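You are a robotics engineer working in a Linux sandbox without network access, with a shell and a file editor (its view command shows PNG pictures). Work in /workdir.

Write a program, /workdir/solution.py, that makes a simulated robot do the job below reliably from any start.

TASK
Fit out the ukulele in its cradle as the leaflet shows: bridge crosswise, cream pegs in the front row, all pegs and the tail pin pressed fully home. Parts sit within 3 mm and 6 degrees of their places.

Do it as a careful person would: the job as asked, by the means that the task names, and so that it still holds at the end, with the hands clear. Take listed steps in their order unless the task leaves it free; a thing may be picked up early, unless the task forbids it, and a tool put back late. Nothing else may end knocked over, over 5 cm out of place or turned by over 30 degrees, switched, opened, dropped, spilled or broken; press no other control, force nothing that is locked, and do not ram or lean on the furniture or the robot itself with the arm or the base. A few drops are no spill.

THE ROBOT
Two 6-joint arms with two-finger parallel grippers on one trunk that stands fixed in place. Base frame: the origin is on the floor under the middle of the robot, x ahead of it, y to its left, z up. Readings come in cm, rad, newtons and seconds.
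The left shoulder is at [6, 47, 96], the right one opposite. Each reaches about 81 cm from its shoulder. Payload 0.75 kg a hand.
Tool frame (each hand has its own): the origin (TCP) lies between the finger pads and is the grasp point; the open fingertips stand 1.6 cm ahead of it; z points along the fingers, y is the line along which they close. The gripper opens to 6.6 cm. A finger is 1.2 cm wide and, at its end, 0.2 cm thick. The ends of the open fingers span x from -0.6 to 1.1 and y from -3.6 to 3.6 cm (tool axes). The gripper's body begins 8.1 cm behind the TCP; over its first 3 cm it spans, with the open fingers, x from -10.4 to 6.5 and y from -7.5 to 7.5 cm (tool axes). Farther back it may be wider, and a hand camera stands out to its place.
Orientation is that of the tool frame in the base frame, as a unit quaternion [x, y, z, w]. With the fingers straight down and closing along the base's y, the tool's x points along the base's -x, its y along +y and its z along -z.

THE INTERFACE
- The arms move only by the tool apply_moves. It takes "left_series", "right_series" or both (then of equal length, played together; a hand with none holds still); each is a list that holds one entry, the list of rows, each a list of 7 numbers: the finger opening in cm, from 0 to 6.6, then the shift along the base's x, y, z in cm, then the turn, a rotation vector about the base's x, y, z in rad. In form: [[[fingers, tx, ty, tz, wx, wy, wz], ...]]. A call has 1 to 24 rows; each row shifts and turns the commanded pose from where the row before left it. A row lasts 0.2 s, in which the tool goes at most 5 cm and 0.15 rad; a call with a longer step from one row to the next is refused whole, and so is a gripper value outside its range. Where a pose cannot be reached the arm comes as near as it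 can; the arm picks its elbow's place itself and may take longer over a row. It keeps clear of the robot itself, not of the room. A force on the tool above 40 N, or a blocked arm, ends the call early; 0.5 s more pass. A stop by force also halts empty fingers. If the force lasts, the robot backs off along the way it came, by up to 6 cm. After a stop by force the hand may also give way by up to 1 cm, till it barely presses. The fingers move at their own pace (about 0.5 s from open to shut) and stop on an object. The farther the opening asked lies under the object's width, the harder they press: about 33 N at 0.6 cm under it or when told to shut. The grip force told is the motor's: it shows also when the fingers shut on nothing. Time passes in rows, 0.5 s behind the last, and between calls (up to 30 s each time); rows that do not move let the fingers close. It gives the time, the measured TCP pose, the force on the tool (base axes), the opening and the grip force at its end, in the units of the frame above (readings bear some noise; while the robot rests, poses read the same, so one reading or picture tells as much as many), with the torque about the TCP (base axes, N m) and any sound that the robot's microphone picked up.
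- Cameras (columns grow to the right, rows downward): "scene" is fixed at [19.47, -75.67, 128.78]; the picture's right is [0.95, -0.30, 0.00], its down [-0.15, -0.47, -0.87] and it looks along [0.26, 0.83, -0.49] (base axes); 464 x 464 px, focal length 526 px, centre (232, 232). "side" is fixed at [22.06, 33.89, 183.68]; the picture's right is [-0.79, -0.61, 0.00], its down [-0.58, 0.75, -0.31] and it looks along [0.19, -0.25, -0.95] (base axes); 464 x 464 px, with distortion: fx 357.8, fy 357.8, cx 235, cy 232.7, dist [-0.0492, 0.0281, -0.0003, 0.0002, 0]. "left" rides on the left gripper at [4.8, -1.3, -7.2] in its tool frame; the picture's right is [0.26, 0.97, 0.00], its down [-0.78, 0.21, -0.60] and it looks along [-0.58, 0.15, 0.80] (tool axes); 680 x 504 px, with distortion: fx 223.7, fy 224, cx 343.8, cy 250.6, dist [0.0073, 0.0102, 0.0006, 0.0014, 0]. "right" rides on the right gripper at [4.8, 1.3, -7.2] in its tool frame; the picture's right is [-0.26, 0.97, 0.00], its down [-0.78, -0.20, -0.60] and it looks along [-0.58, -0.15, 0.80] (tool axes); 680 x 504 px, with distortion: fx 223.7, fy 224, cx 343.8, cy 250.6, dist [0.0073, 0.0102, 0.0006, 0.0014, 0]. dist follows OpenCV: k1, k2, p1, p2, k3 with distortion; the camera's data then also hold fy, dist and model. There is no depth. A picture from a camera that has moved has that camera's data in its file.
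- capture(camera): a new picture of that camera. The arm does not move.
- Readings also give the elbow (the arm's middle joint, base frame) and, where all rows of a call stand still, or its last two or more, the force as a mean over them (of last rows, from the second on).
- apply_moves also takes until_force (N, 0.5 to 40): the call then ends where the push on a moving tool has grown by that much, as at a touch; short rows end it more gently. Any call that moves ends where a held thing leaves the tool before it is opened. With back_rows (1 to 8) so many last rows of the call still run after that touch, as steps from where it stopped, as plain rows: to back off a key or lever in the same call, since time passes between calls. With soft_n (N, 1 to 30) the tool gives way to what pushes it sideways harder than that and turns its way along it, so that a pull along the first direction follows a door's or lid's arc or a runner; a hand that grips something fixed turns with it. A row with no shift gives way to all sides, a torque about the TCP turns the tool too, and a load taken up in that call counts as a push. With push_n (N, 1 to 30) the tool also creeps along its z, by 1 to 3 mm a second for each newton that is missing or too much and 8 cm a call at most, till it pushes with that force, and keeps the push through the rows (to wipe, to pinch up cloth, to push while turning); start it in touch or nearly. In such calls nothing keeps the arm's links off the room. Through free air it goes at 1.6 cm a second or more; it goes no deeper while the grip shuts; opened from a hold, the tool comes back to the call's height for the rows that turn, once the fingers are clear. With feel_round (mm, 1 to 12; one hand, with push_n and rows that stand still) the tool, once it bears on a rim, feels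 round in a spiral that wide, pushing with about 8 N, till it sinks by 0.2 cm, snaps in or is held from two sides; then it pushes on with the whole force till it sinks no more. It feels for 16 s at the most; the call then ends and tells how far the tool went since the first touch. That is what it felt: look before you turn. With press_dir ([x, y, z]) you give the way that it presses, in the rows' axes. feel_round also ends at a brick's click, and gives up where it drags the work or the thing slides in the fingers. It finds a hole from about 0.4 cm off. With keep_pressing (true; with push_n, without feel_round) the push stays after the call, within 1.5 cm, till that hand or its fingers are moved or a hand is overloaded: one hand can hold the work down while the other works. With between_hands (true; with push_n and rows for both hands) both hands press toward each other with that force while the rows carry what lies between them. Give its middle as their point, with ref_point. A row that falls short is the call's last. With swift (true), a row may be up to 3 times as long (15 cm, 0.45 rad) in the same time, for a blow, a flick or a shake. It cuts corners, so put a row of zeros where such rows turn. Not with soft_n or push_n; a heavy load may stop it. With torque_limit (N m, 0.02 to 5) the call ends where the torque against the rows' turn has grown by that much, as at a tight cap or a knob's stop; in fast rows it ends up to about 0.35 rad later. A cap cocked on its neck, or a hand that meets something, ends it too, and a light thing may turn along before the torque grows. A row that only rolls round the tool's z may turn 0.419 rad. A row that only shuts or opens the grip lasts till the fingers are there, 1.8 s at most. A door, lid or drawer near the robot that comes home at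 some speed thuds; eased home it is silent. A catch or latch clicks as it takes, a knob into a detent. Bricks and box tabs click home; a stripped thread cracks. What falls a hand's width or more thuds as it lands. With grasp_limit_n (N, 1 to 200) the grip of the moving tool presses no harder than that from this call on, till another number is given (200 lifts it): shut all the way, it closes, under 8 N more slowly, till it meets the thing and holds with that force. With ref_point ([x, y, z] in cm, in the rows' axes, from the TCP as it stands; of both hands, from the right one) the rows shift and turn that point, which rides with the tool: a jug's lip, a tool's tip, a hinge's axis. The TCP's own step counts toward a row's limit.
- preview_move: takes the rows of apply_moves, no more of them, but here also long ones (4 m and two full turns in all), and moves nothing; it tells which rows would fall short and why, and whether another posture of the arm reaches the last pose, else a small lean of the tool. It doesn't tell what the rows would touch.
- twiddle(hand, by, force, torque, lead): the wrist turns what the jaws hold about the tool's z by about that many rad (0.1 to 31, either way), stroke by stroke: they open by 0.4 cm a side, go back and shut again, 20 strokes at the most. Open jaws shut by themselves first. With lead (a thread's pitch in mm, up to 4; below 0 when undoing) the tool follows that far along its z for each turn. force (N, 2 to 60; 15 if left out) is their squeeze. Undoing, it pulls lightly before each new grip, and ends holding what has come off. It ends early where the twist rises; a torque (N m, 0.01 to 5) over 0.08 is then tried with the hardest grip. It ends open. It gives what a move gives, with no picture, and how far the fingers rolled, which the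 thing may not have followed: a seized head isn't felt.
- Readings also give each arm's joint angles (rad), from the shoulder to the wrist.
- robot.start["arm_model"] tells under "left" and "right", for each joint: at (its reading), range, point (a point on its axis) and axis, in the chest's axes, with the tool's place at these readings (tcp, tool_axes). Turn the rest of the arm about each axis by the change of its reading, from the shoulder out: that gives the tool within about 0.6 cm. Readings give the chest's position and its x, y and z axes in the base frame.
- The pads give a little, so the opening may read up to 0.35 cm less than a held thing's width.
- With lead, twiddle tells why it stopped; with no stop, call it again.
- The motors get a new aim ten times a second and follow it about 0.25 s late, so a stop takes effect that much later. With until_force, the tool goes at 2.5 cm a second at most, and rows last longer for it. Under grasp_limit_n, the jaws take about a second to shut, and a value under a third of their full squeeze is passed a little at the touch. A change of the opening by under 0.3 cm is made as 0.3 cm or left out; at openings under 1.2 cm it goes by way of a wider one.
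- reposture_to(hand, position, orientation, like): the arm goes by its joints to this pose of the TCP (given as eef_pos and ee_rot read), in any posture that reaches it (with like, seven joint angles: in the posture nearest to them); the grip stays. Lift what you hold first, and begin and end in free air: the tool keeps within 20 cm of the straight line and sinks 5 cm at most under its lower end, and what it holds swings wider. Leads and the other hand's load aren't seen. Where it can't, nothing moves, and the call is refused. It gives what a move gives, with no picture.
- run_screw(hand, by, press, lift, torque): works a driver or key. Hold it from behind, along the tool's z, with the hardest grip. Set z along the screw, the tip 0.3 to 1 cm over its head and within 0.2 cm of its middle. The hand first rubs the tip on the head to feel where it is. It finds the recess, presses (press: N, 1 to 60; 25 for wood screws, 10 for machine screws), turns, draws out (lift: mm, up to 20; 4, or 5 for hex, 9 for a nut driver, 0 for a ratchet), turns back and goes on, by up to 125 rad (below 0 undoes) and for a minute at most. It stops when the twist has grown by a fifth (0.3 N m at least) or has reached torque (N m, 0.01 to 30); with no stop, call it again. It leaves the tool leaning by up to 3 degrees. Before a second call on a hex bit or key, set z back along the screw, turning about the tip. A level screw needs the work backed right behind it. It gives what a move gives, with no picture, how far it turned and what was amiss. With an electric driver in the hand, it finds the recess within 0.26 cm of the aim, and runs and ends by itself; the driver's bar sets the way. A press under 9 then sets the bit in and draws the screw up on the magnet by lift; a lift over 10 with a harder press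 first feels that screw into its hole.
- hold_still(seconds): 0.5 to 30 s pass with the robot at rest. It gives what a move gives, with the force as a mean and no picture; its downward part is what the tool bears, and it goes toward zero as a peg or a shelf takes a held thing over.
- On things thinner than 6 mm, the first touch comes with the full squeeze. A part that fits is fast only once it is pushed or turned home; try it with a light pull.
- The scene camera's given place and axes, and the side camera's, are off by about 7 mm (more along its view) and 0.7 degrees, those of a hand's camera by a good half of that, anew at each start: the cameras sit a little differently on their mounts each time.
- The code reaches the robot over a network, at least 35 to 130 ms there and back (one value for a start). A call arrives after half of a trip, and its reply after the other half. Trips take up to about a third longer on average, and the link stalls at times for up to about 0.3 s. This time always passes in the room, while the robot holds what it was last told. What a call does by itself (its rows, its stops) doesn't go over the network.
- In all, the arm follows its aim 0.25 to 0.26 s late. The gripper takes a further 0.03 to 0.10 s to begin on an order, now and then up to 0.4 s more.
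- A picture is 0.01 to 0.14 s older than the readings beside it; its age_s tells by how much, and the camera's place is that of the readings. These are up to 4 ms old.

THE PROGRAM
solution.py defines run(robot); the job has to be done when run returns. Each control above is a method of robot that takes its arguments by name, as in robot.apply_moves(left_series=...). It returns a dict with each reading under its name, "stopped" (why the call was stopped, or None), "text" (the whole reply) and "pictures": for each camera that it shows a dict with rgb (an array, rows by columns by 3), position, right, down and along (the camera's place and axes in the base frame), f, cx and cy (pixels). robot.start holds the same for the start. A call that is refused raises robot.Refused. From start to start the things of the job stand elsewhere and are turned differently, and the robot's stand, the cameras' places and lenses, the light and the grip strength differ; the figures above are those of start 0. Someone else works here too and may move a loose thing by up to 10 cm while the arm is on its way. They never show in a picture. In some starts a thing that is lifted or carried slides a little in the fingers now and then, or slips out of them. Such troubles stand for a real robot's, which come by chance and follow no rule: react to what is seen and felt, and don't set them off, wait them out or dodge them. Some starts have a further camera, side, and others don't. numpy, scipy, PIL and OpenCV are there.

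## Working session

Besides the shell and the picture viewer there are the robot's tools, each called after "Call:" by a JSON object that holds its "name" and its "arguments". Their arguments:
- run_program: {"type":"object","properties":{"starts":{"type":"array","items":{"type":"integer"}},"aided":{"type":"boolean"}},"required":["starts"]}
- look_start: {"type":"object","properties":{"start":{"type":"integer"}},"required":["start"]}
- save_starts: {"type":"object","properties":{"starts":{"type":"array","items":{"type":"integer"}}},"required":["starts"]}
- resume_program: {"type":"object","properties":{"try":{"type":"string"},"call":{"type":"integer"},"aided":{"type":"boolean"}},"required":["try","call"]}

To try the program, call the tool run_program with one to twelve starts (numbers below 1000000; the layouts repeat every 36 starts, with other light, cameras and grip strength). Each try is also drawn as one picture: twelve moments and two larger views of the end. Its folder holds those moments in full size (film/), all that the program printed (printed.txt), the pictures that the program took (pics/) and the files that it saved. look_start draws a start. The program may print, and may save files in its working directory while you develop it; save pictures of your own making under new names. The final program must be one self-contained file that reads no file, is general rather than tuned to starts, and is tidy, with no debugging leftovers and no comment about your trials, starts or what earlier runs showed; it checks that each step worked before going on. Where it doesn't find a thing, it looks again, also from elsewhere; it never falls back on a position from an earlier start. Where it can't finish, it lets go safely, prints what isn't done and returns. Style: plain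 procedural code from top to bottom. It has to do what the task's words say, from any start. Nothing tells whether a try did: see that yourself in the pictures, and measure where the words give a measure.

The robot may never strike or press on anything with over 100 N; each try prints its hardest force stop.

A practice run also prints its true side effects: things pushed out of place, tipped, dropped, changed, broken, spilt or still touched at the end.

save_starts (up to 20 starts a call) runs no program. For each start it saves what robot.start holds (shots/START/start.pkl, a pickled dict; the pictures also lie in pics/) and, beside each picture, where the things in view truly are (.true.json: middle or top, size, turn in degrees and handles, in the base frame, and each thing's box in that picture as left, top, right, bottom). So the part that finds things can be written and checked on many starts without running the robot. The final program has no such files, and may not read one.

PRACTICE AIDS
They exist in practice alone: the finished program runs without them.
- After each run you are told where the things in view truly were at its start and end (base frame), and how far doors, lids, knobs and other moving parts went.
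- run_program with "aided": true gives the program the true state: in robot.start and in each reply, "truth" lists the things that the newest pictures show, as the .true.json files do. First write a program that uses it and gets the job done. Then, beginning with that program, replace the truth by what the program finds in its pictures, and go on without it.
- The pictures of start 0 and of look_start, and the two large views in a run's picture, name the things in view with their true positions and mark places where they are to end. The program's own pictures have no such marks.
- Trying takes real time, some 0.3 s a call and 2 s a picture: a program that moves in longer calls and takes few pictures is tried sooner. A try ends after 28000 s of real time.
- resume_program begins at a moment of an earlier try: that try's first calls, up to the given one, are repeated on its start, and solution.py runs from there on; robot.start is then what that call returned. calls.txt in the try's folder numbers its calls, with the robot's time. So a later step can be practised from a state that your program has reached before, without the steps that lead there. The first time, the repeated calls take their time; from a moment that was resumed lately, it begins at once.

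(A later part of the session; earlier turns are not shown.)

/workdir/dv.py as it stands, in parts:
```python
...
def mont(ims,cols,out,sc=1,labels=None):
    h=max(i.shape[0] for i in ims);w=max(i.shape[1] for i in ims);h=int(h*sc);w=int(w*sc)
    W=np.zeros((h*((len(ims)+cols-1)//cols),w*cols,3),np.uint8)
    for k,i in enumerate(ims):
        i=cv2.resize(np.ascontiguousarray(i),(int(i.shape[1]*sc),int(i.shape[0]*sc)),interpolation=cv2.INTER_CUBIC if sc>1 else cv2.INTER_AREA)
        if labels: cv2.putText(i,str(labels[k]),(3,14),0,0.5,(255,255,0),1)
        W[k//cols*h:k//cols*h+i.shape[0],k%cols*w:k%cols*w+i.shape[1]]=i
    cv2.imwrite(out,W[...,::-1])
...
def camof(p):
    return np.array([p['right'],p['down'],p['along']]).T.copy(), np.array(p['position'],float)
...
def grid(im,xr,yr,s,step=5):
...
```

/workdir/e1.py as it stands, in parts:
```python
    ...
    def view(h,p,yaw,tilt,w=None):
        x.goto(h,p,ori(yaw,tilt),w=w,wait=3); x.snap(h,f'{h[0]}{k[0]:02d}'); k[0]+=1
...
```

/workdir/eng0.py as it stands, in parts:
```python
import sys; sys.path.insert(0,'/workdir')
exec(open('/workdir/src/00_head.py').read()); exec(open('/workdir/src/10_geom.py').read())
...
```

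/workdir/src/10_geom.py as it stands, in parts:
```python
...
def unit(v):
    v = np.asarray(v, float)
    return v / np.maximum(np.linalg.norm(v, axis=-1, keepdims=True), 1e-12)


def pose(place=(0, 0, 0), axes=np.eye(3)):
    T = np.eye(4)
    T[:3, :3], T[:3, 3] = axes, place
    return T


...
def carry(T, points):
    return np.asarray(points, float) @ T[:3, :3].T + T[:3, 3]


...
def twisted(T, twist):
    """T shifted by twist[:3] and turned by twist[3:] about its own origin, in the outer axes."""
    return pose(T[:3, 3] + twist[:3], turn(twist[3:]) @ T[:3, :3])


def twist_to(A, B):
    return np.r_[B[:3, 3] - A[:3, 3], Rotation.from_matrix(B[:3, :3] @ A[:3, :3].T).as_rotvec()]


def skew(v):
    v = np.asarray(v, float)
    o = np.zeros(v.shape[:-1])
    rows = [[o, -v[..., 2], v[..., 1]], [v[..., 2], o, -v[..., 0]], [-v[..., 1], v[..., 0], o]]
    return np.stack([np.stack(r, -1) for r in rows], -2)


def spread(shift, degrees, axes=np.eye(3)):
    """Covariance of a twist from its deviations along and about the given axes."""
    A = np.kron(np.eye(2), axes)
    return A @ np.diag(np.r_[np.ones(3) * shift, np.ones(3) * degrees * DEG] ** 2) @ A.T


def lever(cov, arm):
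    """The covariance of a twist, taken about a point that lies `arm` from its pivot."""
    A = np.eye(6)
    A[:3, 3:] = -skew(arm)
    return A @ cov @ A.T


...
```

```bash
cd /workdir; cat > src/20_shapes.py <<'E'
# ---------------------------------------------------------------- shapes

# A paint is a box in (log red/green, log blue/green, log green), taken against the table's green.
PAINTS = {
    "table": [(-0.09, 0.09), (-0.12, 0.12), (-0.85, 0.45)],
    "orange": [(0.46, 0.72), (-0.75, -0.03), (-0.62, 0.35)],
    "wood": [(0.31, 0.44), (-0.32, -0.04), (-0.40, 0.55)],
    "cream": [(0.18, 0.33), (-0.02, 0.25), (-0.45, 0.90)],
    "brown": [(0.30, 0.62), (-0.35, 0.15), (-1.50, -0.35)],
    "black": [(-0.10, 0.50), (-0.25, 0.35), (-3.00, -0.85)],
    "ink": [(0.10, 0.70), (-0.50, 0.35), (-3.00, -0.55)],
    "brass": [(0.30, 0.85), (-2.20, -0.62), (-1.20, 0.80)],
    "teal": [(-0.35, 0.12), (-0.15, 0.35), (-2.00, -0.55)],
    "petal": [(0.12, 0.30), (0.02, 0.30), (0.35, 1.20)],
    "any": [(-9, 9), (-9, 9), (-9, 9)],
}
PAINT = {name: k for k, name in enumerate(PAINTS)}
PAINT_BOX = np.array(list(PAINTS.values()), np.float32)
PAINT_SOFT = np.array([0.05, 0.08, 0.14], np.float32)


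def circle(radius, x=0.0, y=0.0, n=24):
    a = np.arange(n) * 2 * np.pi / n
    return np.c_[x + radius * np.cos(a), y + radius * np.sin(a)]


def oblong(length, width, x=0.0, y=0.0):
    return np.array([[1, 1], [-1, 1], [-1, -1], [1, -1]]) * [length / 2, width / 2] + [x, y]


def at_height(outline, z):
    return np.c_[outline, np.full(len(outline), float(z))]


def solid(points, paint, weight=1.0):
    """A convex piece. Its outline in a picture is fitted with that weight."""
    points = np.asarray(points, float)
    planes = np.unique(np.round(ConvexHull(points).equations, 5), axis=0)
    middle = points.mean(0)
    return dict(points=points, planes=planes, paint=PAINT[paint], weight=weight, middle=middle,
                radius=np.linalg.norm(points - middle, axis=1).max())


def prism(outline, z0, z1, paint, weight=1.0):
    return solid(np.r_[at_height(outline, z0), at_height(outline, z1)], paint, weight)


def lathe(profile, paint, weight=1.0, x=0.0, y=0.0):
    return solid(np.vstack([at_height(circle(r, x, y), z) for r, z in profile]), paint, weight)


def marks(outline, z, inside, outside="any", weight=1.0, wall=0, closed=True):
    """Edges that run anticlockwise on a level face, as rows of
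    start, end, inner paint, outer paint, weight, and the wall below (+1: seen, -1: hidden, 0: either)."""
    a = at_height(outline, z)
    rest = np.tile([PAINT[inside], PAINT[outside], weight, wall], (len(a), 1))
    rows = np.c_[a, np.roll(a, -1, 0), rest]
    return rows if closed else rows[:-1]


def shape(solids, edges=()):
    return dict(solids=solids, marks=np.vstack([np.zeros((0, 10)), *edges]))


E
cat > src/30_vision.py <<'E'
# ---------------------------------------------------------------- fitting shapes to pictures


def read_picture(picture):
    rgb = picture["rgb"].astype(np.float32)
    log = np.log(rgb[::4, ::4] + 6).reshape(-1, 3)
    green = (2 * log[:, 1] - log[:, 0] - log[:, 2] > 0.25) & (log[:, 1] > log[:, 0] + 0.03) & (log[:, 1] > 3.9)
    table = np.median(log[green], axis=0) if green.mean() > 0.01 else np.log([105.0, 125.0, 96.0])
    return dict(rgb=rgb, table=table.astype(np.float32), maps={}, dist=np.array(picture.get("dist", np.zeros(5)), float),
                focal=np.array([picture["f"], picture.get("fy", picture["f"])]),
                centre=np.array([picture["cx"], picture["cy"]]) - 0.5)


def to_pixels(view, flat):
    """Pixels of points given on the plane one unit ahead of the camera."""
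    k1, k2, p1, p2, _ = view["dist"]
    x, y = np.clip(flat[..., 0], -4, 4), np.clip(flat[..., 1], -4, 4)
    r2 = x * x + y * y
    gain = 1 + k1 * r2 + k2 * r2 * r2
    bent = np.stack([x * gain + 2 * p1 * x * y + p2 * (r2 + 2 * x * x), y * gain + p1 * (r2 + 2 * y * y) + 2 * p2 * x * y], -1)
    return bent * view["focal"] + view["centre"]


def from_pixels(view, pixels):
    flat = (np.asarray(pixels, float) - view["centre"]) / view["focal"]
    for _ in range(12):
        flat = flat + 0.8 * (pixels - to_pixels(view, flat)) / view["focal"]
    return np.concatenate([flat, np.ones(flat.shape[:-1] + (1,))], -1)


def flatten(points):
    return points[..., :2] / np.maximum(points[..., 2:], 0.3)


def project(view, points):
    return to_pixels(view, flatten(carry(inv(view["pose"]), points)))


def in_frame(view, pixels, margin=3):
    height, width = view["rgb"].shape[:2]
    return ((pixels >= margin) & (pixels <= [width - 1 - margin, height - 1 - margin])).all(-1)


def lookup(image, pixels, border=cv2.BORDER_REPLICATE):
    return cv2.remap(image, pixels.astype(np.float32), None, cv2.INTER_LINEAR, borderMode=border)


def hues(view, rgb):
    log = np.log(np.maximum(rgb, 0) + 6) - view["table"]
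    return np.stack([log[..., 0] - log[..., 1], log[..., 2] - log[..., 1], log[..., 1]], -1)


def likeness(hue, box):
    excess = np.maximum(np.maximum(box[..., 0] - hue, hue - box[..., 1]), 0) / PAINT_SOFT
    return np.exp(-0.5 * (excess * excess).sum(-1))


def paint_map(view, paint, blur=0):
    maps = view["maps"]
    if "hue" not in maps:
        maps["hue"] = hues(view, cv2.GaussianBlur(view["rgb"], (0, 0), 0.7))
    if (paint, blur) not in maps:
        maps[paint, blur] = (cv2.GaussianBlur(paint_map(view, paint), (0, 0), blur) if blur
                             else likeness(maps["hue"], PAINT_BOX[paint]))
    return maps[paint, blur]


def cast(rays, pieces, own=None):
    """Depth and paint of what rays from the camera meet first. Pieces are (solid, its pose in the camera's frame)."""
    depth, paint = np.full(len(rays), np.inf), np.full(len(rays), PAINT["any"])
    directions = unit(rays)
    for k, (piece, T) in enumerate(pieces):
        middle = carry(T, piece["middle"])
        far = np.linalg.norm(middle)
        near = directions @ middle > (np.sqrt(far ** 2 - piece["radius"] ** 2) if far > piece["radius"] else -far)
        if own is not None:
            near &= own != k
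        if not near.any():
            continue
        normals = piece["planes"][:, :3] @ T[:3, :3].T
        offsets = piece["planes"][:, 3] - normals @ T[:3, 3]
        rate = rays[near] @ normals.T
        rate[np.abs(rate) < 1e-9] = 1e-9
        t = -offsets / rate
        enter, leave = np.where(rate < 0, t, 0).max(1), np.where(rate > 0, t, np.inf).min(1)
        hit = (enter < leave) & (enter < depth[near])
        rows = np.flatnonzero(near)[hit]
        depth[rows], paint[rows] = enter[hit], piece["paint"]
    return depth, paint


def pieces_of(view, placed):
    to_camera = inv(view["pose"])
    return [(piece, to_camera @ T) for form, T in placed for piece in form["solids"]]


def edge_samples(view, placed, others=(), step=3.0, margin=2.0):
    """Points along the edges of the placed shapes that the camera sees past each other and the other shapes."""
    rows, count = [np.zeros((0, 10))], 0
    for form, T in placed:
        C = inv(view["pose"]) @ T
        m = form["marks"]
        a, b = carry(C, m[:, :3]), carry(C, m[:, 3:6])
        wall_seen = (np.cross(b - a, C[:3, 2]) * a).sum(1) < 0
        keep = (unit(a) @ C[:3, 2] < -0.12) & ((m[:, 9] == 0) | ((m[:, 9] > 0) == wall_seen))
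        rows.append(np.c_[b, a, m[:, 6:9], np.full(len(m), -1)][keep])
        for piece in form["solids"]:
            points = carry(C, piece["points"])
            if piece["weight"] and points[:, 2].min() > 0.5:
                rim = points[cv2.convexHull(flatten(points).astype(np.float32) * 200, returnPoints=False)[:, 0]]
                rest = np.tile([piece["paint"], PAINT["any"], piece["weight"], count], (len(rim), 1))
                rows.append(np.c_[rim, np.roll(rim, -1, 0), rest])
            count += 1
    rows = np.vstack(rows)
    rows = rows[(rows[:, 2] > 0.5) & (rows[:, 5] > 0.5)]
    ends = to_pixels(view, flatten(rows[:, :6].reshape(-1, 2, 3)))
    lengths = np.minimum(np.linalg.norm(ends[:, 1] - ends[:, 0], axis=1), 900)
    total = np.cumsum(lengths)
    places = np.arange(step / 2, total[-1], step) if len(rows) else np.zeros(0)
    k = np.searchsorted(total, places)
    share = 1 - (total[k] - places) / np.maximum(lengths[k], 1e-9)
    rows = rows[k]
    points = rows[:, :3] + share[:, None] * (rows[:, 3:6] - rows[:, :3])
    flat = flatten(points)
    pixels = to_pixels(view, flat)
    along = unit(to_pixels(view, flatten(points + 1e-3 * unit(rows[:, 3:6] - rows[:, :3]))) - pixels)
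    outward = np.c_[along[:, 1], -along[:, 0]]
    keep = in_frame(view, pixels)
    rows, points, flat, pixels, outward = (v[keep] for v in (rows, points, flat, pixels, outward))
    inside, outside, own = rows[:, 6].astype(int), rows[:, 7].astype(int), rows[:, 9].astype(int)
    pieces = pieces_of(view, [*placed, *others])
    keep = np.ones(len(rows), bool)
    for side in (-1, 1):
        depth, paint = cast(np.c_[flat + side * margin * outward / view["focal"], np.ones(len(flat))], pieces, own)
        keep &= depth > points[:, 2] - np.where(own < 0, 0.25 + 0.035 * points[:, 2], 0.1)
    keep &= (own < 0) | (paint != inside)
    found = dict(points=carry(view["pose"], points), pixels=pixels, outward=outward, inside=inside, outside=outside, weight=rows[:, 8])
    return {name: values[keep] for name, values in found.items()}


def pixel_rates(view, points, pivot):
    """How the pixels of points move as their body is twisted about the pivot."""
    base = project(view, points)
    rates = np.stack([(project(view, points + 0.01 * e) - base) / 0.01 for e in np.eye(3)], -1)
    return np.concatenate([rates, -rates @ skew(points - pivot)], -1)


def find_edges(view, samples, reach):
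    """For each sample: how far outward its edge lies in the picture, and how well that edge matches its paints."""
    pixels, outward = samples["pixels"], samples["outward"]
    steps = np.arange(-2 * (reach + 2), 2 * (reach + 2) + 1) / 2
    line = pixels[:, None] + steps[:, None] * outward[:, None]
    along = (outward[:, ::-1] * [1, -1])[:, None]
    profile = sum(lookup(view["rgb"], line + s * along) for s in (-0.8, 0, 0.8)) / 3
    hue = hues(view, profile)
    inner, outer = hue[:, :-8], hue[:, 8:]
    box_in, box_out = PAINT_BOX[samples["inside"]][:, None], PAINT_BOX[samples["outside"]][:, None]
    match = np.where((samples["outside"] == PAINT["any"])[:, None], 1 - 0.7 * likeness(outer, box_in), likeness(outer, box_out))
    match = match * likeness(inner, box_in)
    contrast = profile[:, 8:] - profile[:, :-8]
    slope = ((profile[:, 5:-3] - profile[:, 3:-5]) * unit(contrast)).sum(-1)
    level = profile[:, 4:-4].mean(-1) + 25
    quality = match * np.clip(slope / level / 0.12 - 0.25, 0, 1)
    peak = (slope[:, 1:-1] >= slope[:, :-2]) & (slope[:, 1:-1] > slope[:, 2:])
    offsets = steps[5:-5]
    worth = peak * quality[:, 1:-1] * np.sqrt(np.maximum(slope[:, 1:-1], 0)) * np.exp(-(offsets / reach) ** 2)
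    k, n = worth.argmax(1), np.arange(len(pixels))
    a, b, c = slope[n, k], slope[n, k + 1], slope[n, k + 2]
    fine = np.clip(0.25 * (a - c) / np.minimum(a - 2 * b + c, -1e-6), -0.25, 0.25)
    return offsets[k] + fine, quality[n, k + 1] * peak[n, k]


def sift(view, form, T, cov, others, blurs):
    """The pose within the covariance at which the shape's paints best lie on those of the picture."""
    dice = np.random.default_rng(0)
    start, root = T, np.linalg.cholesky(cov)
    mean, scatter = np.zeros(6), np.eye(6)
    for blur in blurs:
        T = twisted(start, root @ mean)
        s = edge_samples(view, [(form, T)], others, step=max(2.0, blur), margin=1.0)
        if len(s["pixels"]) < 8:
            return T
        thin = slice(None, None, 1 + len(s["pixels"]) // 260)
        s = {name: values[thin] for name, values in s.items()}
        rates = pixel_rates(view, s["points"], T[:3, 3]) @ root
        free = s["outside"] == PAINT["any"]
        centre = mean
        for _ in range(3):
            tries = np.r_[[mean], dice.multivariate_normal(mean, scatter, 500)]
            pixels = s["pixels"] + np.einsum("nij,kj->kni", rates, tries - centre)
            score = np.zeros(pixels.shape[:2])
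            for paint in np.unique(s["inside"]):
                rows, image = s["inside"] == paint, paint_map(view, paint, blur)
                span = (blur + 0.7) * s["outward"][rows]
                score[:, rows] = lookup(image, pixels[:, rows] - span) - lookup(image, pixels[:, rows] + span)
            for paint in np.unique(s["outside"][~free]):
                rows, image = s["outside"] == paint, paint_map(view, paint, blur)
                span = (blur + 0.7) * s["outward"][rows]
                score[:, rows] = (score[:, rows] + lookup(image, pixels[:, rows] + span) - lookup(image, pixels[:, rows] - span)) / 2
            total = (score * in_frame(view, pixels, 0)).mean(1) - 0.004 * (tries ** 2).sum(1)
            best = tries[np.argsort(-total)[:25]]
            mean, scatter = best[:6].mean(0), 0.85 * np.cov(best.T) + 0.2 * scatter
    return twisted(start, root @ mean)


def fit(view, form, T, cov, others=(), blurs=(), reaches=(5, 3, 2), start=None):
    """Fits a shape that is expected at T, within cov. Gives its pose, that pose's covariance,
    the share of its visible edges that were found, and their number."""
    expected, prior = T, np.linalg.inv(cov)
    T = T if start is None else start
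    if blurs:
        T = sift(view, form, T, cov, others, blurs)
    for reach in reaches:
        s = edge_samples(view, [(form, T)], others, step=2.5)
        if len(s["pixels"]) < 8:
            return dict(pose=expected, cov=cov, share=0.0, count=0)
        offsets, quality = find_edges(view, s, reach)
        rates = np.einsum("ni,nij->nj", s["outward"], pixel_rates(view, s["points"], T[:3, 3]))
        gone, twist = twist_to(expected, T), np.zeros(6)
        for scale in np.geomspace(0.6 * reach, 0.22 * reach + 0.1, 6):
            weight = 1.5 * quality * s["weight"] / (1 + ((offsets - rates @ twist) / scale) ** 2) ** 2
            information = prior + (rates.T * weight) @ rates
            twist = np.linalg.solve(information, (rates.T * weight) @ offsets - prior @ gone)
        T = twisted(T, twist)
    good = (quality > 0.25) & (np.abs(offsets - rates @ twist) < 1.0)
    return dict(pose=T, cov=np.linalg.inv(information), share=np.average(good, weights=s["weight"]), count=int(good.sum()))


E
cat > eng.py <<'E'
import sys,glob,time; sys.path.insert(0,'/workdir')
for _f in sorted(glob.glob('/workdir/src/[0-3]*.py')): exec(compile(open(_f).read(),_f,'exec'))
from dv import *
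np.set_printoptions(precision=3,suppress=True,linewidth=170)
def vw(p):
    v=read_picture(p); R,t=camof(p); u,_,w=np.linalg.svd(R); v['pose']=pose(t,u@w); return v
def draw(v,placed,others=(),sc=2,reach=2,im=None,gamma=1):
    if im is None: im=cv2.resize((255*(v['rgb']/255)**gamma).astype(np.uint8),None,fx=sc,fy=sc,interpolation=cv2.INTER_CUBIC)
    s=edge_samples(v,placed,others,step=max(1.2,5/sc))
    if len(s['pixels']):
        o,q=find_edges(v,s,reach)
        for p,oo,qq in zip(s['pixels'],o,q):
            c=(0,255,255) if qq>0.25 and abs(oo)<1 else (255,0,255)
            cv2.circle(im,tuple(int(x) for x in np.round(((p+0.5)*sc-0.5)*16)),10,c,-1,cv2.LINE_AA,4)
    return im
def cropat(v,im,P,r,sc,size=400):
    c=(project(v,np.array(P,float))*sc).astype(int); R=int(r*sc); c=np.clip(c,0,[im.shape[1],im.shape[0]])
    im=np.pad(im,((R,R),(R,R),(0,0))); return cv2.resize(im[c[1]:c[1]+2*R,c[0]:c[0]+2*R][::-1,::-1],(size,size),interpolation=cv2.INTER_AREA)
def ortho2(v,xr,yr,z,s,T=np.eye(4)):
    ys=np.arange(yr[1],yr[0],-1/s); xs=np.arange(xr[1],xr[0],-1/s)
    Y,X=np.meshgrid(ys,xs); P=carry(T,np.stack([X,Y,0*X+z],-1)); uv=project(v,P).astype(np.float32)
    uv[carry(inv(v['pose']),P)[...,2]<0.5]=-9
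    return cv2.remap(v['rgb'],uv,None,cv2.INTER_CUBIC).clip(0,255).astype(np.uint8)
E
cat > m1.py <<'E'
exec(open('/workdir/eng.py').read())
half=np.array([(1.5,10.5),(3.3,10),(5,9),(6.6,7.5),(7.9,5),(8.4,2),(8.1,-1),(7,-4),(5.6,-7),(4.8,-9),(3.9,-12),(2.5,-15),(2.2,-17),(2,-31.5),(3.7,-34.5),(4,-44.5),(3.3,-46.3),(1.8,-47)])
out=np.r_[half[::-1],half*[-1,1]]
P0=dict(r0=5.45,r1=6.4,tw=4.2,ph=0,tail=8.2,tr=.42,my=-8.3,mx=2.6,mr=1.5,sy=-31.3,sw=.9,sl=3.7,h0=-35.2,hd=3.1,hx=2.4,hr=.42,rr=5.1)
def uke(p,rough=True):
    e=[]
    if rough: e+=[marks(out,0,'orange','table',.3,-1),marks(out,-2.8,'orange','any',.1,1)]
    for k in range(36):
        a=(10*k+p['ph']+np.array([-p['tw'],0,p['tw']]))*DEG; r=np.array([p['r0'],p['r1'],p['r0']])
        e.append(marks(np.c_[r*np.cos(a),r*np.sin(a)],0,'ink','orange',closed=False))
    e.append(marks(circle(p['tr'],0,p['tail'],16),0,'ink','orange'))
    for s in(-1,1):
        for k in range(4): e.append(marks(circle(p['hr'],s*p['hx'],p['h0']-k*p['hd'],16),0,'ink','orange'))
        e.append(marks(circle(p['mr'],s*p['mx'],p['my']),0,'any','orange',.5,-1))
    e.append(marks(oblong(p['sl'],p['sw'],0,p['sy']),0,'ink','orange',.5))
    return shape([],e)
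if __name__=='__main__':
    d=pickle.load(open('/workdir/runs/006_start15/data.pkl','rb'))['pics']
    U=pose([51,-15.7+18.25,78]); f=uke(P0); ims=[];ks=['l00','l01','l02','l03','l04','l05','l06','l07','l08','r24','r25','r26','r27','r28','r29','r30','r31','r32']; res={}
    for k in ks:
        v=vw(d[k]['pic']); t=time.time()
        cov=lever(spread(1.0,3.5),U[:3,3]-v['pose'][:3,3])
        r=fit(v,f,U,cov,blurs=(10,6,3,1.5),reaches=(6,4,3,2))
        C=U@inv(r['pose'])@v['pose']; tw=twist_to(v['pose'],C)
        print(k,round(r['share'],2),r['count'],tw[:3],tw[3:]/DEG,round(time.time()-t,2))
        ims.append(draw(v,[(f,r['pose'])],sc=1)[::-1,::-1]); res[k]=C
    pickle.dump(res,open('/tmp/cams.pkl','wb'))
    mont(ims,4,'/workdir/v/m.png',0.62,ks)
E
python3 m1.py
```

```text
l00 0.72 458 [-0.064 -0.354 -0.443] [-4.506  0.376  3.164] 0.3
l01 0.81 488 [ 0.601 -0.688  0.855] [-5.787 -0.906  2.667] 0.25
l02 0.61 444 [-0.308 -0.444 -0.493] [-4.617  0.687  3.33 ] 0.26
l03 0.73 357 [-0.126 -0.665  0.424] [-5.591 -0.132  2.817] 0.24
l04 0.71 420 [-0.436 -0.295 -0.487] [-4.188  1.94   3.522] 0.25
l05 0.62 365 [-0.06  -0.589 -0.33 ] [-4.432  0.883  4.155] 0.25
l06 0.71 450 [ 0.24  -0.242 -0.277] [-4.399  0.746  3.585] 0.25
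l07 0.74 403 [-0.487 -0.264 -0.087] [-4.251  1.768  4.002] 0.24
l08 0.68 315 [ 0.092 -0.57  -0.153] [-4.639  1.794  3.86 ] 0.23
r24 0.38 221 [-0.363  0.78   0.628] [-0.829  0.881 -3.705] 0.22
r25 0.29 222 [-0.369  0.546  0.435] [-1.055  0.418 -4.159] 0.23
r26 0.16 205 [-0.225 -0.293  0.287] [ 1.332  1.197 -3.499] 0.26
r27 0.26 347 [-0.06  -0.25  -0.093] [ 1.487  0.814 -2.869] 0.25
r28 0.44 421 [-0.006  0.095 -0.034] [ 1.217  1.496 -2.876] 0.26
r29 0.45 304 [ 0.209 -0.278  0.031] [ 1.141  2.247 -2.468] 0.25
r30 0.33 227 [ 0.316  0.622 -1.826] [ 3.408  2.368 -2.186] 0.24
r31 0.23 229 [0.014 0.57  0.247] [-0.136  1.263 -4.579] 0.2
r32 0.31 288 [-0.519 -0.131  0.481] [ 1.62   1.405 -3.326] 0.21
```

View /workdir/v/m.png

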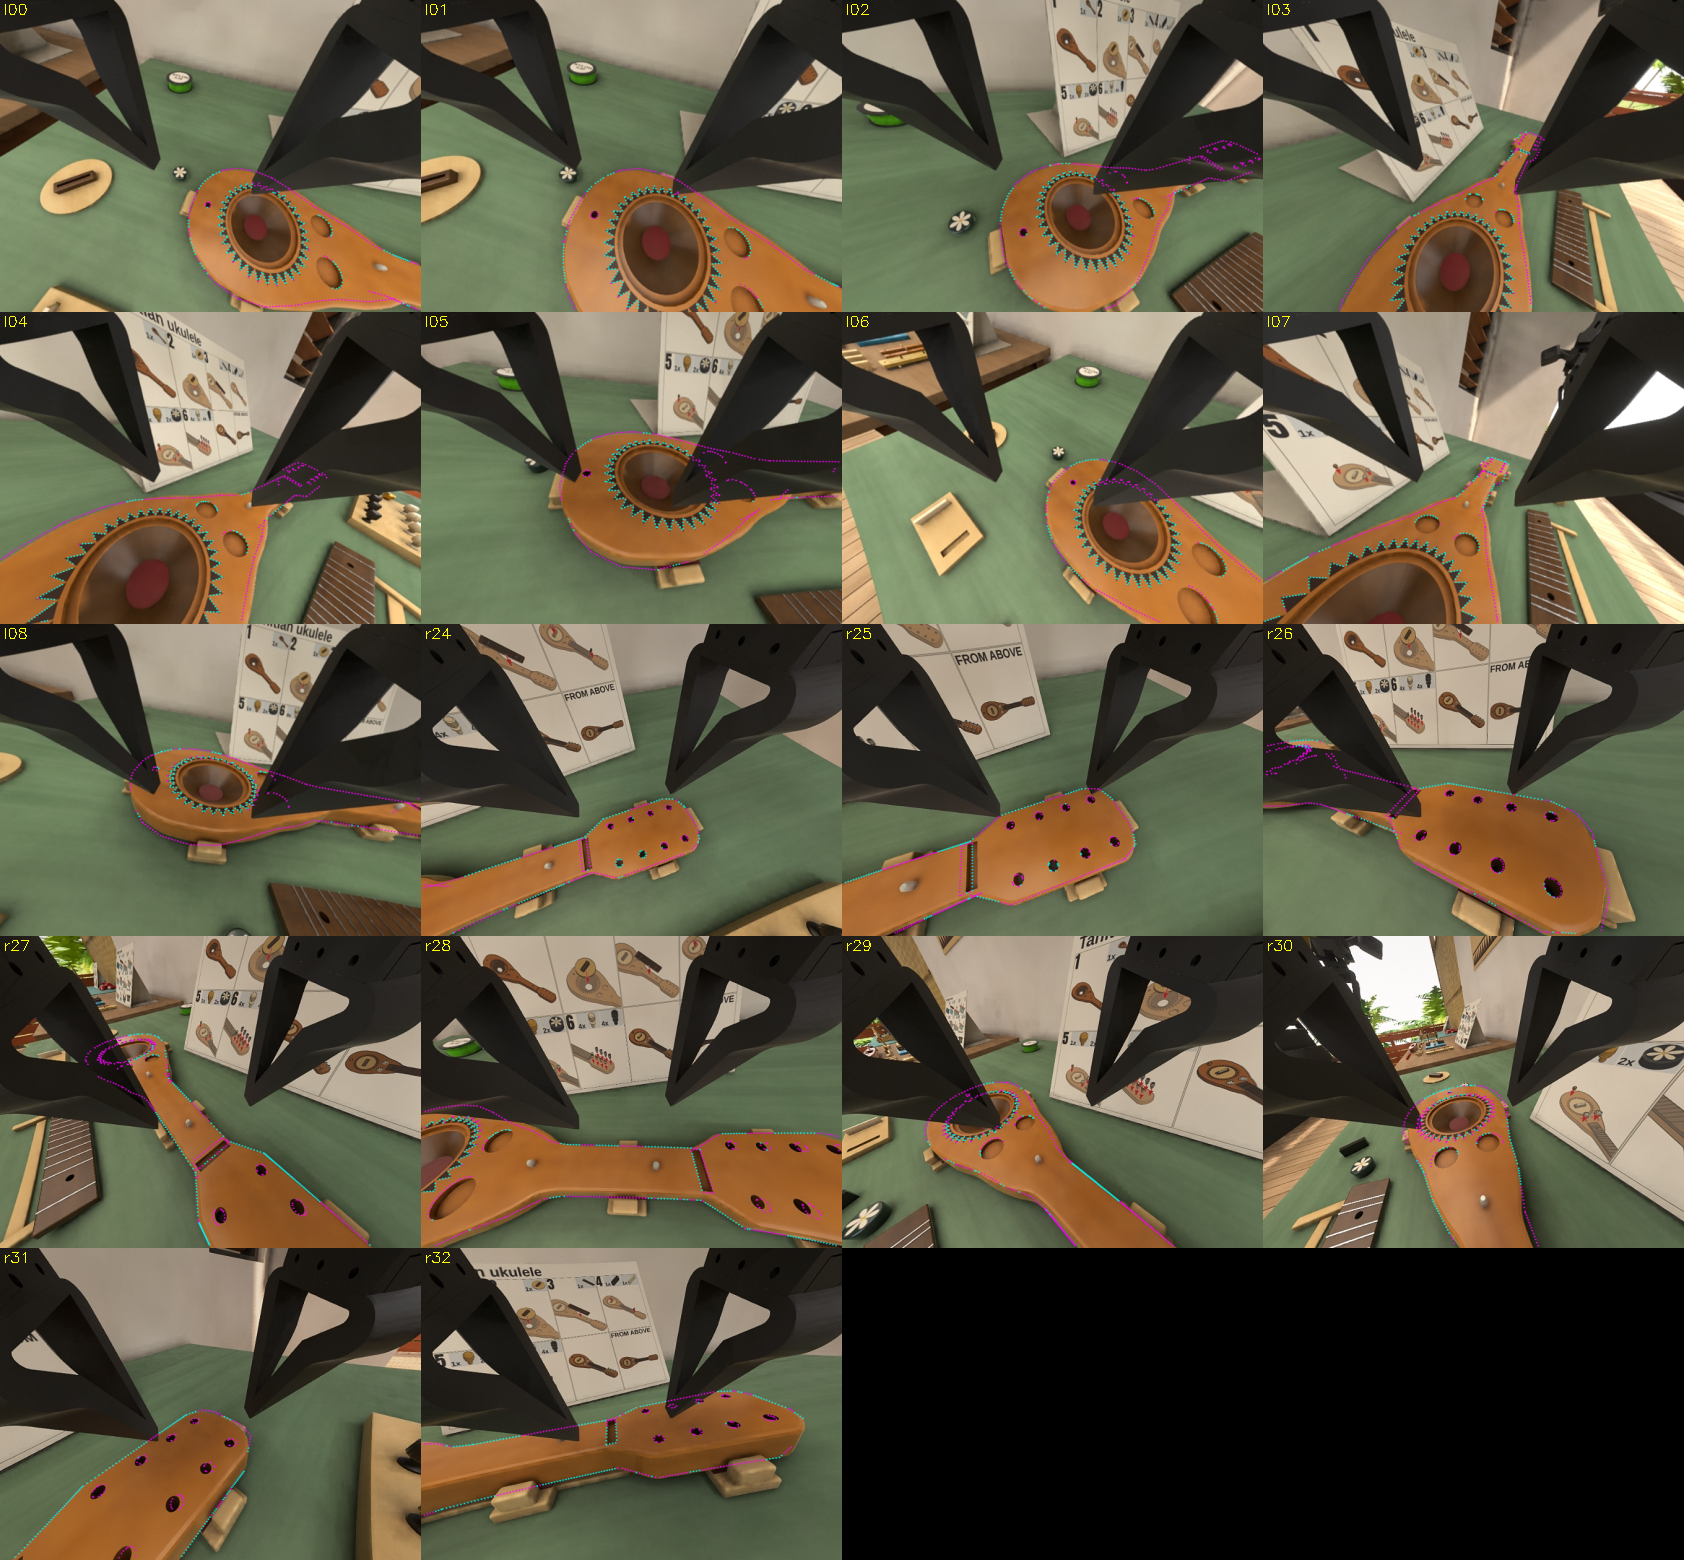

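```bash
cd /workdir; python3 - <<'E'
s=open('src/30_vision.py').read()
s=s.replace("""    rows = rows[k]
    points =""","""    rows = rows[k]
    share = share * rows[:, 2] / (share * rows[:, 2] + (1 - share) * rows[:, 5])
    points =""")
open('src/30_vision.py','w').write(s)
E
cat >> eng.py <<'E'
from scipy.spatial import cKDTree
def ba(build,P,free,items,reaches=(4,3,2,2),psig=0.5,say=True,eps=0.02):
    """items: list of dict(view, T, cov, others, [tie]); build(P)->shape (or build(P,item)). Refines P and each T."""
    P=dict(P); P0=dict(P); n=len(free)
    for it in items: it.setdefault('T0',it['T'].copy())
    for reach in reaches:
        H=np.eye(n)/psig**2; g=np.array([(P0[k]-P[k])/psig**2 for k in free]); keep=[]; res=[]
        bb=(lambda P,it:build(P,it)) if build.__code__.co_argcount==2 else None
        if not bb: base=build(P); pert=[build({**P,k:P[k]+eps}) for k in free]
        for it in items:
            v=it['view'];T=it['T']
            if bb: base=bb(P,it); pert=[bb({**P,k:P[k]+eps},it) for k in free]
            s=edge_samples(v,[(base,T)],it.get('others',()),step=2)
            if len(s['pixels'])<8: keep.append(None); continue
            o,q=find_edges(v,s,reach); J=np.einsum('ni,nij->nj',s['outward'],pixel_rates(v,s['points'],T[:3,3]))
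            K=np.zeros((len(o),n))
            for j,f in enumerate(pert):
                s2=edge_samples(v,[(f,T)],(),step=0.5,margin=0.5)
                dd,ii=cKDTree(np.c_[s2['pixels'],3*s2['outward']]).query(np.c_[s['pixels'],3*s['outward']])
                K[:,j]=np.where(dd<2.5,((s2['pixels'][ii]-s['pixels'])*s2['outward'][ii]).sum(1)/eps,0)
            keep.append((J,K,o,q*s['weight'],np.linalg.inv(it['cov']),twist_to(it['T0'],T)))
        dp=np.zeros(n); dts=[np.zeros(6) for _ in items]
        for sc in np.geomspace(0.6*reach,0.25*reach,6):
            Hh=H.copy();gg=g.copy();tmp=[];res=[]
            for kk,dt in zip(keep,dts):
                if kk is None: tmp.append(None); continue
                J,K,o,w0,pr,gone=kk; r=o-J@dt-K@dp; w=w0/(1+(r/sc)**2)**2; res.append(r[w0>0.1])
                A=(J.T*w)@J+pr;B=(J.T*w)@K;a=(J.T*w)@o-pr@gone;Ai=np.linalg.inv(A)
                Hh+=(K.T*w)@K-B.T@Ai@B;gg+=(K.T*w)@o-B.T@Ai@a;tmp.append((Ai,B,a))
            dp=np.linalg.solve(Hh,gg); dts=[np.zeros(6) if t is None else t[0]@(t[2]-t[1]@dp) for t in tmp]
        for k,x in zip(free,dp): P[k]+=x
        for it,dt in zip(items,dts): it['T']=twisted(it['T'],dt)
        if say: print('reach',reach,'mad',np.median(abs(np.concatenate(res))).round(3),len(np.concatenate(res)))
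    sd=np.sqrt(np.diag(np.linalg.inv(Hh)))
    print(', '.join(f'{k}={P[k]:.3f}({s:.3f})' for k,s in zip(free,sd)))
    return P
E
cat > m2.py <<'E'
__name__='x'
exec(open('/workdir/m1.py').read())
d=pickle.load(open('/workdir/runs/006_start15/data.pkl','rb'))['pics']; cams=pickle.load(open('/tmp/cams.pkl','rb'))
U=pose([51,-15.7+18.25,78]); items=[]
for k,C in cams.items():
    v=vw(d[k]['pic']); v['pose']=C; items.append(dict(view=v,T=U.copy(),cov=spread(2,5),k=k))
P=dict(P0); P.update(hx=2.3,hd=3.05,sy=-31.4)
P=ba(lambda p:uke(p,False),P,[k for k in P if k not in('rr','r1')],items,reaches=(8,6,4,3,2,2))
P=ba(lambda p:uke(p,False),P,[k for k in P if k not in('rr','h0')],items,reaches=(3,2,2))
cams={it['k']:U@inv(it['T'])@it['view']['pose'] for it in items}; pickle.dump((P,cams),open('/tmp/cams2.pkl','wb'))
ims=[]
for ks in (['l00','l01','l06','l02','r28','r24','r25'],):
    st=[]
    for it in items:
        if it['k'] in ('l00','l01','l02','l06','r24','r25','r28','r29','l03','r30'):
            im=ortho2(it['view'],(-10,10),(-49,12),0,28,it['T']).astype(np.float32); im[im.sum(-1)==0]=np.nan
            fing=cv2.dilate(cv2.morphologyEx((np.nan_to_num(im,nan=255).max(-1)<70).astype(np.uint8),cv2.MORPH_OPEN,np.ones((35,35))),np.ones((15,15)))>0; im[fing]=np.nan
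            st.append(im)
    ims.append(grid(np.nan_to_num(np.nanmedian(st,0)).astype(np.uint8),(-10,10),(-49,12),28))
mont(ims,1,'/workdir/v/m.png')
E
python3 m2.py 2>&1 | grep -v Warn
```

```text
  ims.append(grid(np.nan_to_num(np.nanmedian(st,0)).astype(np.uint8),(-10,10),(-49,12),28))
reach 8 mad 0.109 5587
reach 6 mad 0.1 6145
reach 4 mad 0.093 5918
reach 3 mad 0.092 5826
reach 2 mad 0.091 6020
reach 2 mad 0.091 5880
r0=5.317(0.094), tw=4.164(0.451), ph=0.013(0.049), tail=8.070(0.081), tr=0.401(0.064), my=-8.263(0.014), mx=2.626(0.008), mr=1.409(0.007), sy=-31.045(0.083), sw=0.851(0.024), sl=3.588(0.047), h0=-34.623(0.100), hd=2.934(0.029), hx=2.251(0.024), hr=0.422(0.007)
reach 3 mad 0.091 5842
reach 2 mad 0.089 5800
reach 2 mad 0.09 5811
r0=5.334(0.104), r1=6.428(0.022), tw=4.179(0.488), ph=0.023(0.049), tail=8.093(0.080), tr=0.392(0.056), my=-8.293(0.027), mx=2.634(0.009), mr=1.415(0.008), sy=-31.055(0.028), sw=0.846(0.024), sl=3.577(0.046), hd=2.931(0.026), hx=2.247(0.023), hr=0.421(0.007)
```

View /workdir/v/m.png

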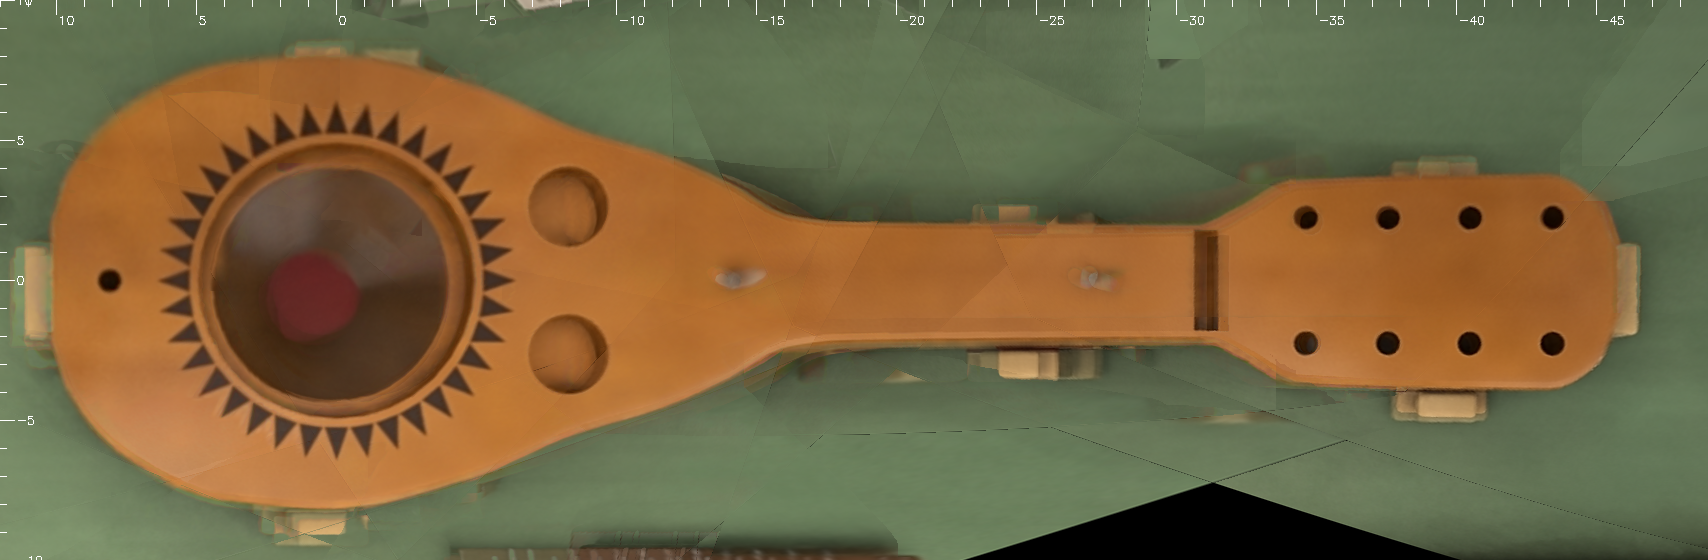

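```bash
cd /workdir; cat > m3.py <<'E'
exec(open('/workdir/eng.py').read())
d=pickle.load(open('/workdir/runs/006_start15/data.pkl','rb'))['pics']; _,cams=pickle.load(open('/tmp/cams2.pkl','rb'))
half=np.array([(1.3,10.45),(2.9,10.2),(4.3,9.5),(5.6,8.4),(6.7,7.0),(7.5,5.4),(8.1,3.4),(8.35,1.2),(8.2,-1),(7.7,-3),(6.8,-5.4),(5.6,-8),(4.9,-10.3),(4.2,-12.2),(3.2,-14.6),(2.4,-16.6),(2.15,-18),(2.05,-25),(1.95,-31.9),(2.6,-33.2),(3.55,-34.7),(3.8,-37),(3.9,-41),(3.85,-44.6),(3.4,-45.8),(2.6,-46.6),(1.4,-46.95)])
tan=unit(np.gradient(half,axis=0)); nor=np.c_[-tan[:,1],tan[:,0]]
P=dict(r0=5.47,r1=6.59,tw=4.18,tail=8.3,tr=.42,my=-8.5,mx=2.7,mr=1.45,sy=-31.8,sw=.86,sl=3.66,h0=-35.5,hd=3.0,hx=2.3,hr=.43,rr=5.08,zb=-2.6,d1=-14.6,d2=-27.6,dr=.27,dt=.17,dh=.8,dm=.45,ri=4.3,zi=-.4)
P.update({f'o{i}':0. for i in range(len(half))})
def hh(p): return half+nor*np.array([p[f'o{i}'] for i in range(len(half))])[:,None]
def uke(p):
    h=hh(p); out=np.r_[h[::-1],h*[-1,1]]
    e=[marks(out,-.1,'orange','table',.3,-1),marks(out,p['zb'],'orange','any',.1,1)]
    for k in range(36):
        a=(10*k+np.array([-p['tw'],0,p['tw']]))*DEG; r=np.array([p['r0'],p['r1'],p['r0']])
        e.append(marks(np.c_[r*np.cos(a),r*np.sin(a)],0,'ink','orange',closed=False))
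    e.append(marks(circle(p['tr'],0,p['tail'],16),0,'ink','orange'))
    for s in(-1,1):
        for k in range(4): e.append(marks(circle(p['hr'],s*p['hx'],p['h0']-k*p['hd'],16),0,'ink','orange'))
        e.append(marks(circle(p['mr'],s*p['mx'],p['my']),0,'any','orange',.5,-1))
    e.append(marks(oblong(p['sl'],p['sw'],0,p['sy']),0,'ink','orange',.5))
    e.append(marks(circle(p['rr'],n=48),0,'any','orange',.3,-1))
    e.append(marks(circle(p['ri'],n=48),p['zi'],'ink','orange',.1,-1))
    so=[lathe([(p['dr'],0),(p['dr'],p['dm']),(p['dt'],p['dh'])],'cream',1,0,p[k]) for k in('d1','d2')]
    return shape(so,e)
if __name__=='__main__':
    U=pose([51,-15.7+18.25,78]); items=[]
    for k,C in cams.items():
        v=vw(d[k]['pic']); C=C.copy(); C[:3,3]=U[:3,3]+(C[:3,3]-U[:3,3])*1.025; v['pose']=C; items.append(dict(view=v,T=U.copy(),cov=spread(2,5),k=k))
    P=ba(uke,P,[k for k in P if k not in('h0','r0','tw')],items,reaches=(6,4,3,2,2),psig=.25)
    print(np.round(hh(P),2).tolist())
    cams={it['k']:U@inv(it['T'])@it['view']['pose'] for it in items}; pickle.dump((P,cams),open('/tmp/cams3.pkl','wb'))
    f=uke(P);ims=[]
    for it in items:
        if it['k'] in('l01','r28','r32','l08'): ims.append(draw(it['view'],[(f,it['T'])],sc=2)[::-1,::-1][400:])
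    mont(ims,1,'/workdir/v/m.png',0.8)
E
python3 m3.py
```

```text
reach 6 mad 0.145 11467
reach 4 mad 0.137 11632
reach 3 mad 0.129 11554
reach 2 mad 0.124 11519
reach 2 mad 0.122 11533
r1=6.588(0.011), tail=8.272(0.083), tr=0.407(0.066), my=-8.504(0.012), mx=2.701(0.007), mr=1.451(0.006), sy=-31.856(0.016), sw=0.874(0.018), sl=3.649(0.030), hd=2.997(0.013), hx=2.290(0.011), hr=0.435(0.006), rr=5.042(0.006), zb=-2.489(0.028), d1=-14.511(0.020), d2=-27.521(0.023), dr=0.299(0.006), dt=0.191(0.026), dh=0.902(0.036), dm=0.662(0.040), ri=4.425(0.013), zi=-0.625(0.029), o0=0.089(0.068), o1=0.058(0.039), o2=0.159(0.032), o3=0.249(0.028), o4=0.152(0.021), o5=0.191(0.027), o6=0.038(0.027), o7=-0.024(0.034), o8=0.112(0.024), o9=0.134(0.020), o10=0.303(0.015), o11=0.297(0.016), o12=0.228(0.018), o13=0.373(0.018), o14=0.247(0.021), o15=-0.040(0.033), o16=0.054(0.018), o17=0.055(0.015), o18=0.156(0.016), o19=0.213(0.016), o20=0.180(0.016), o21=0.053(0.015), o22=0.048(0.017), o23=0.116(0.022), o24=0.055(0.042), o25=-0.139(0.047), o26=-0.057(0.050)
[[1.31, 10.54], [2.92, 10.26], [4.39, 9.63], [5.78, 8.57], [6.83, 7.08], [7.68, 5.47], [8.14, 3.41], [8.33, 1.2], [8.31, -1.02], [7.83, -3.04], [7.08, -5.52], [5.88, -8.11], [5.12, -10.37], [4.55, -12.34], [3.43, -14.69], [2.36, -16.59], [2.2, -18.0], [2.11, -25.0], [2.11, -31.89], [2.78, -33.09], [3.72, -34.65], [3.85, -37.0], [3.95, -41.0], [3.97, -44.61], [3.45, -45.83], [2.53, -46.48], [1.38, -46.9]]
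```

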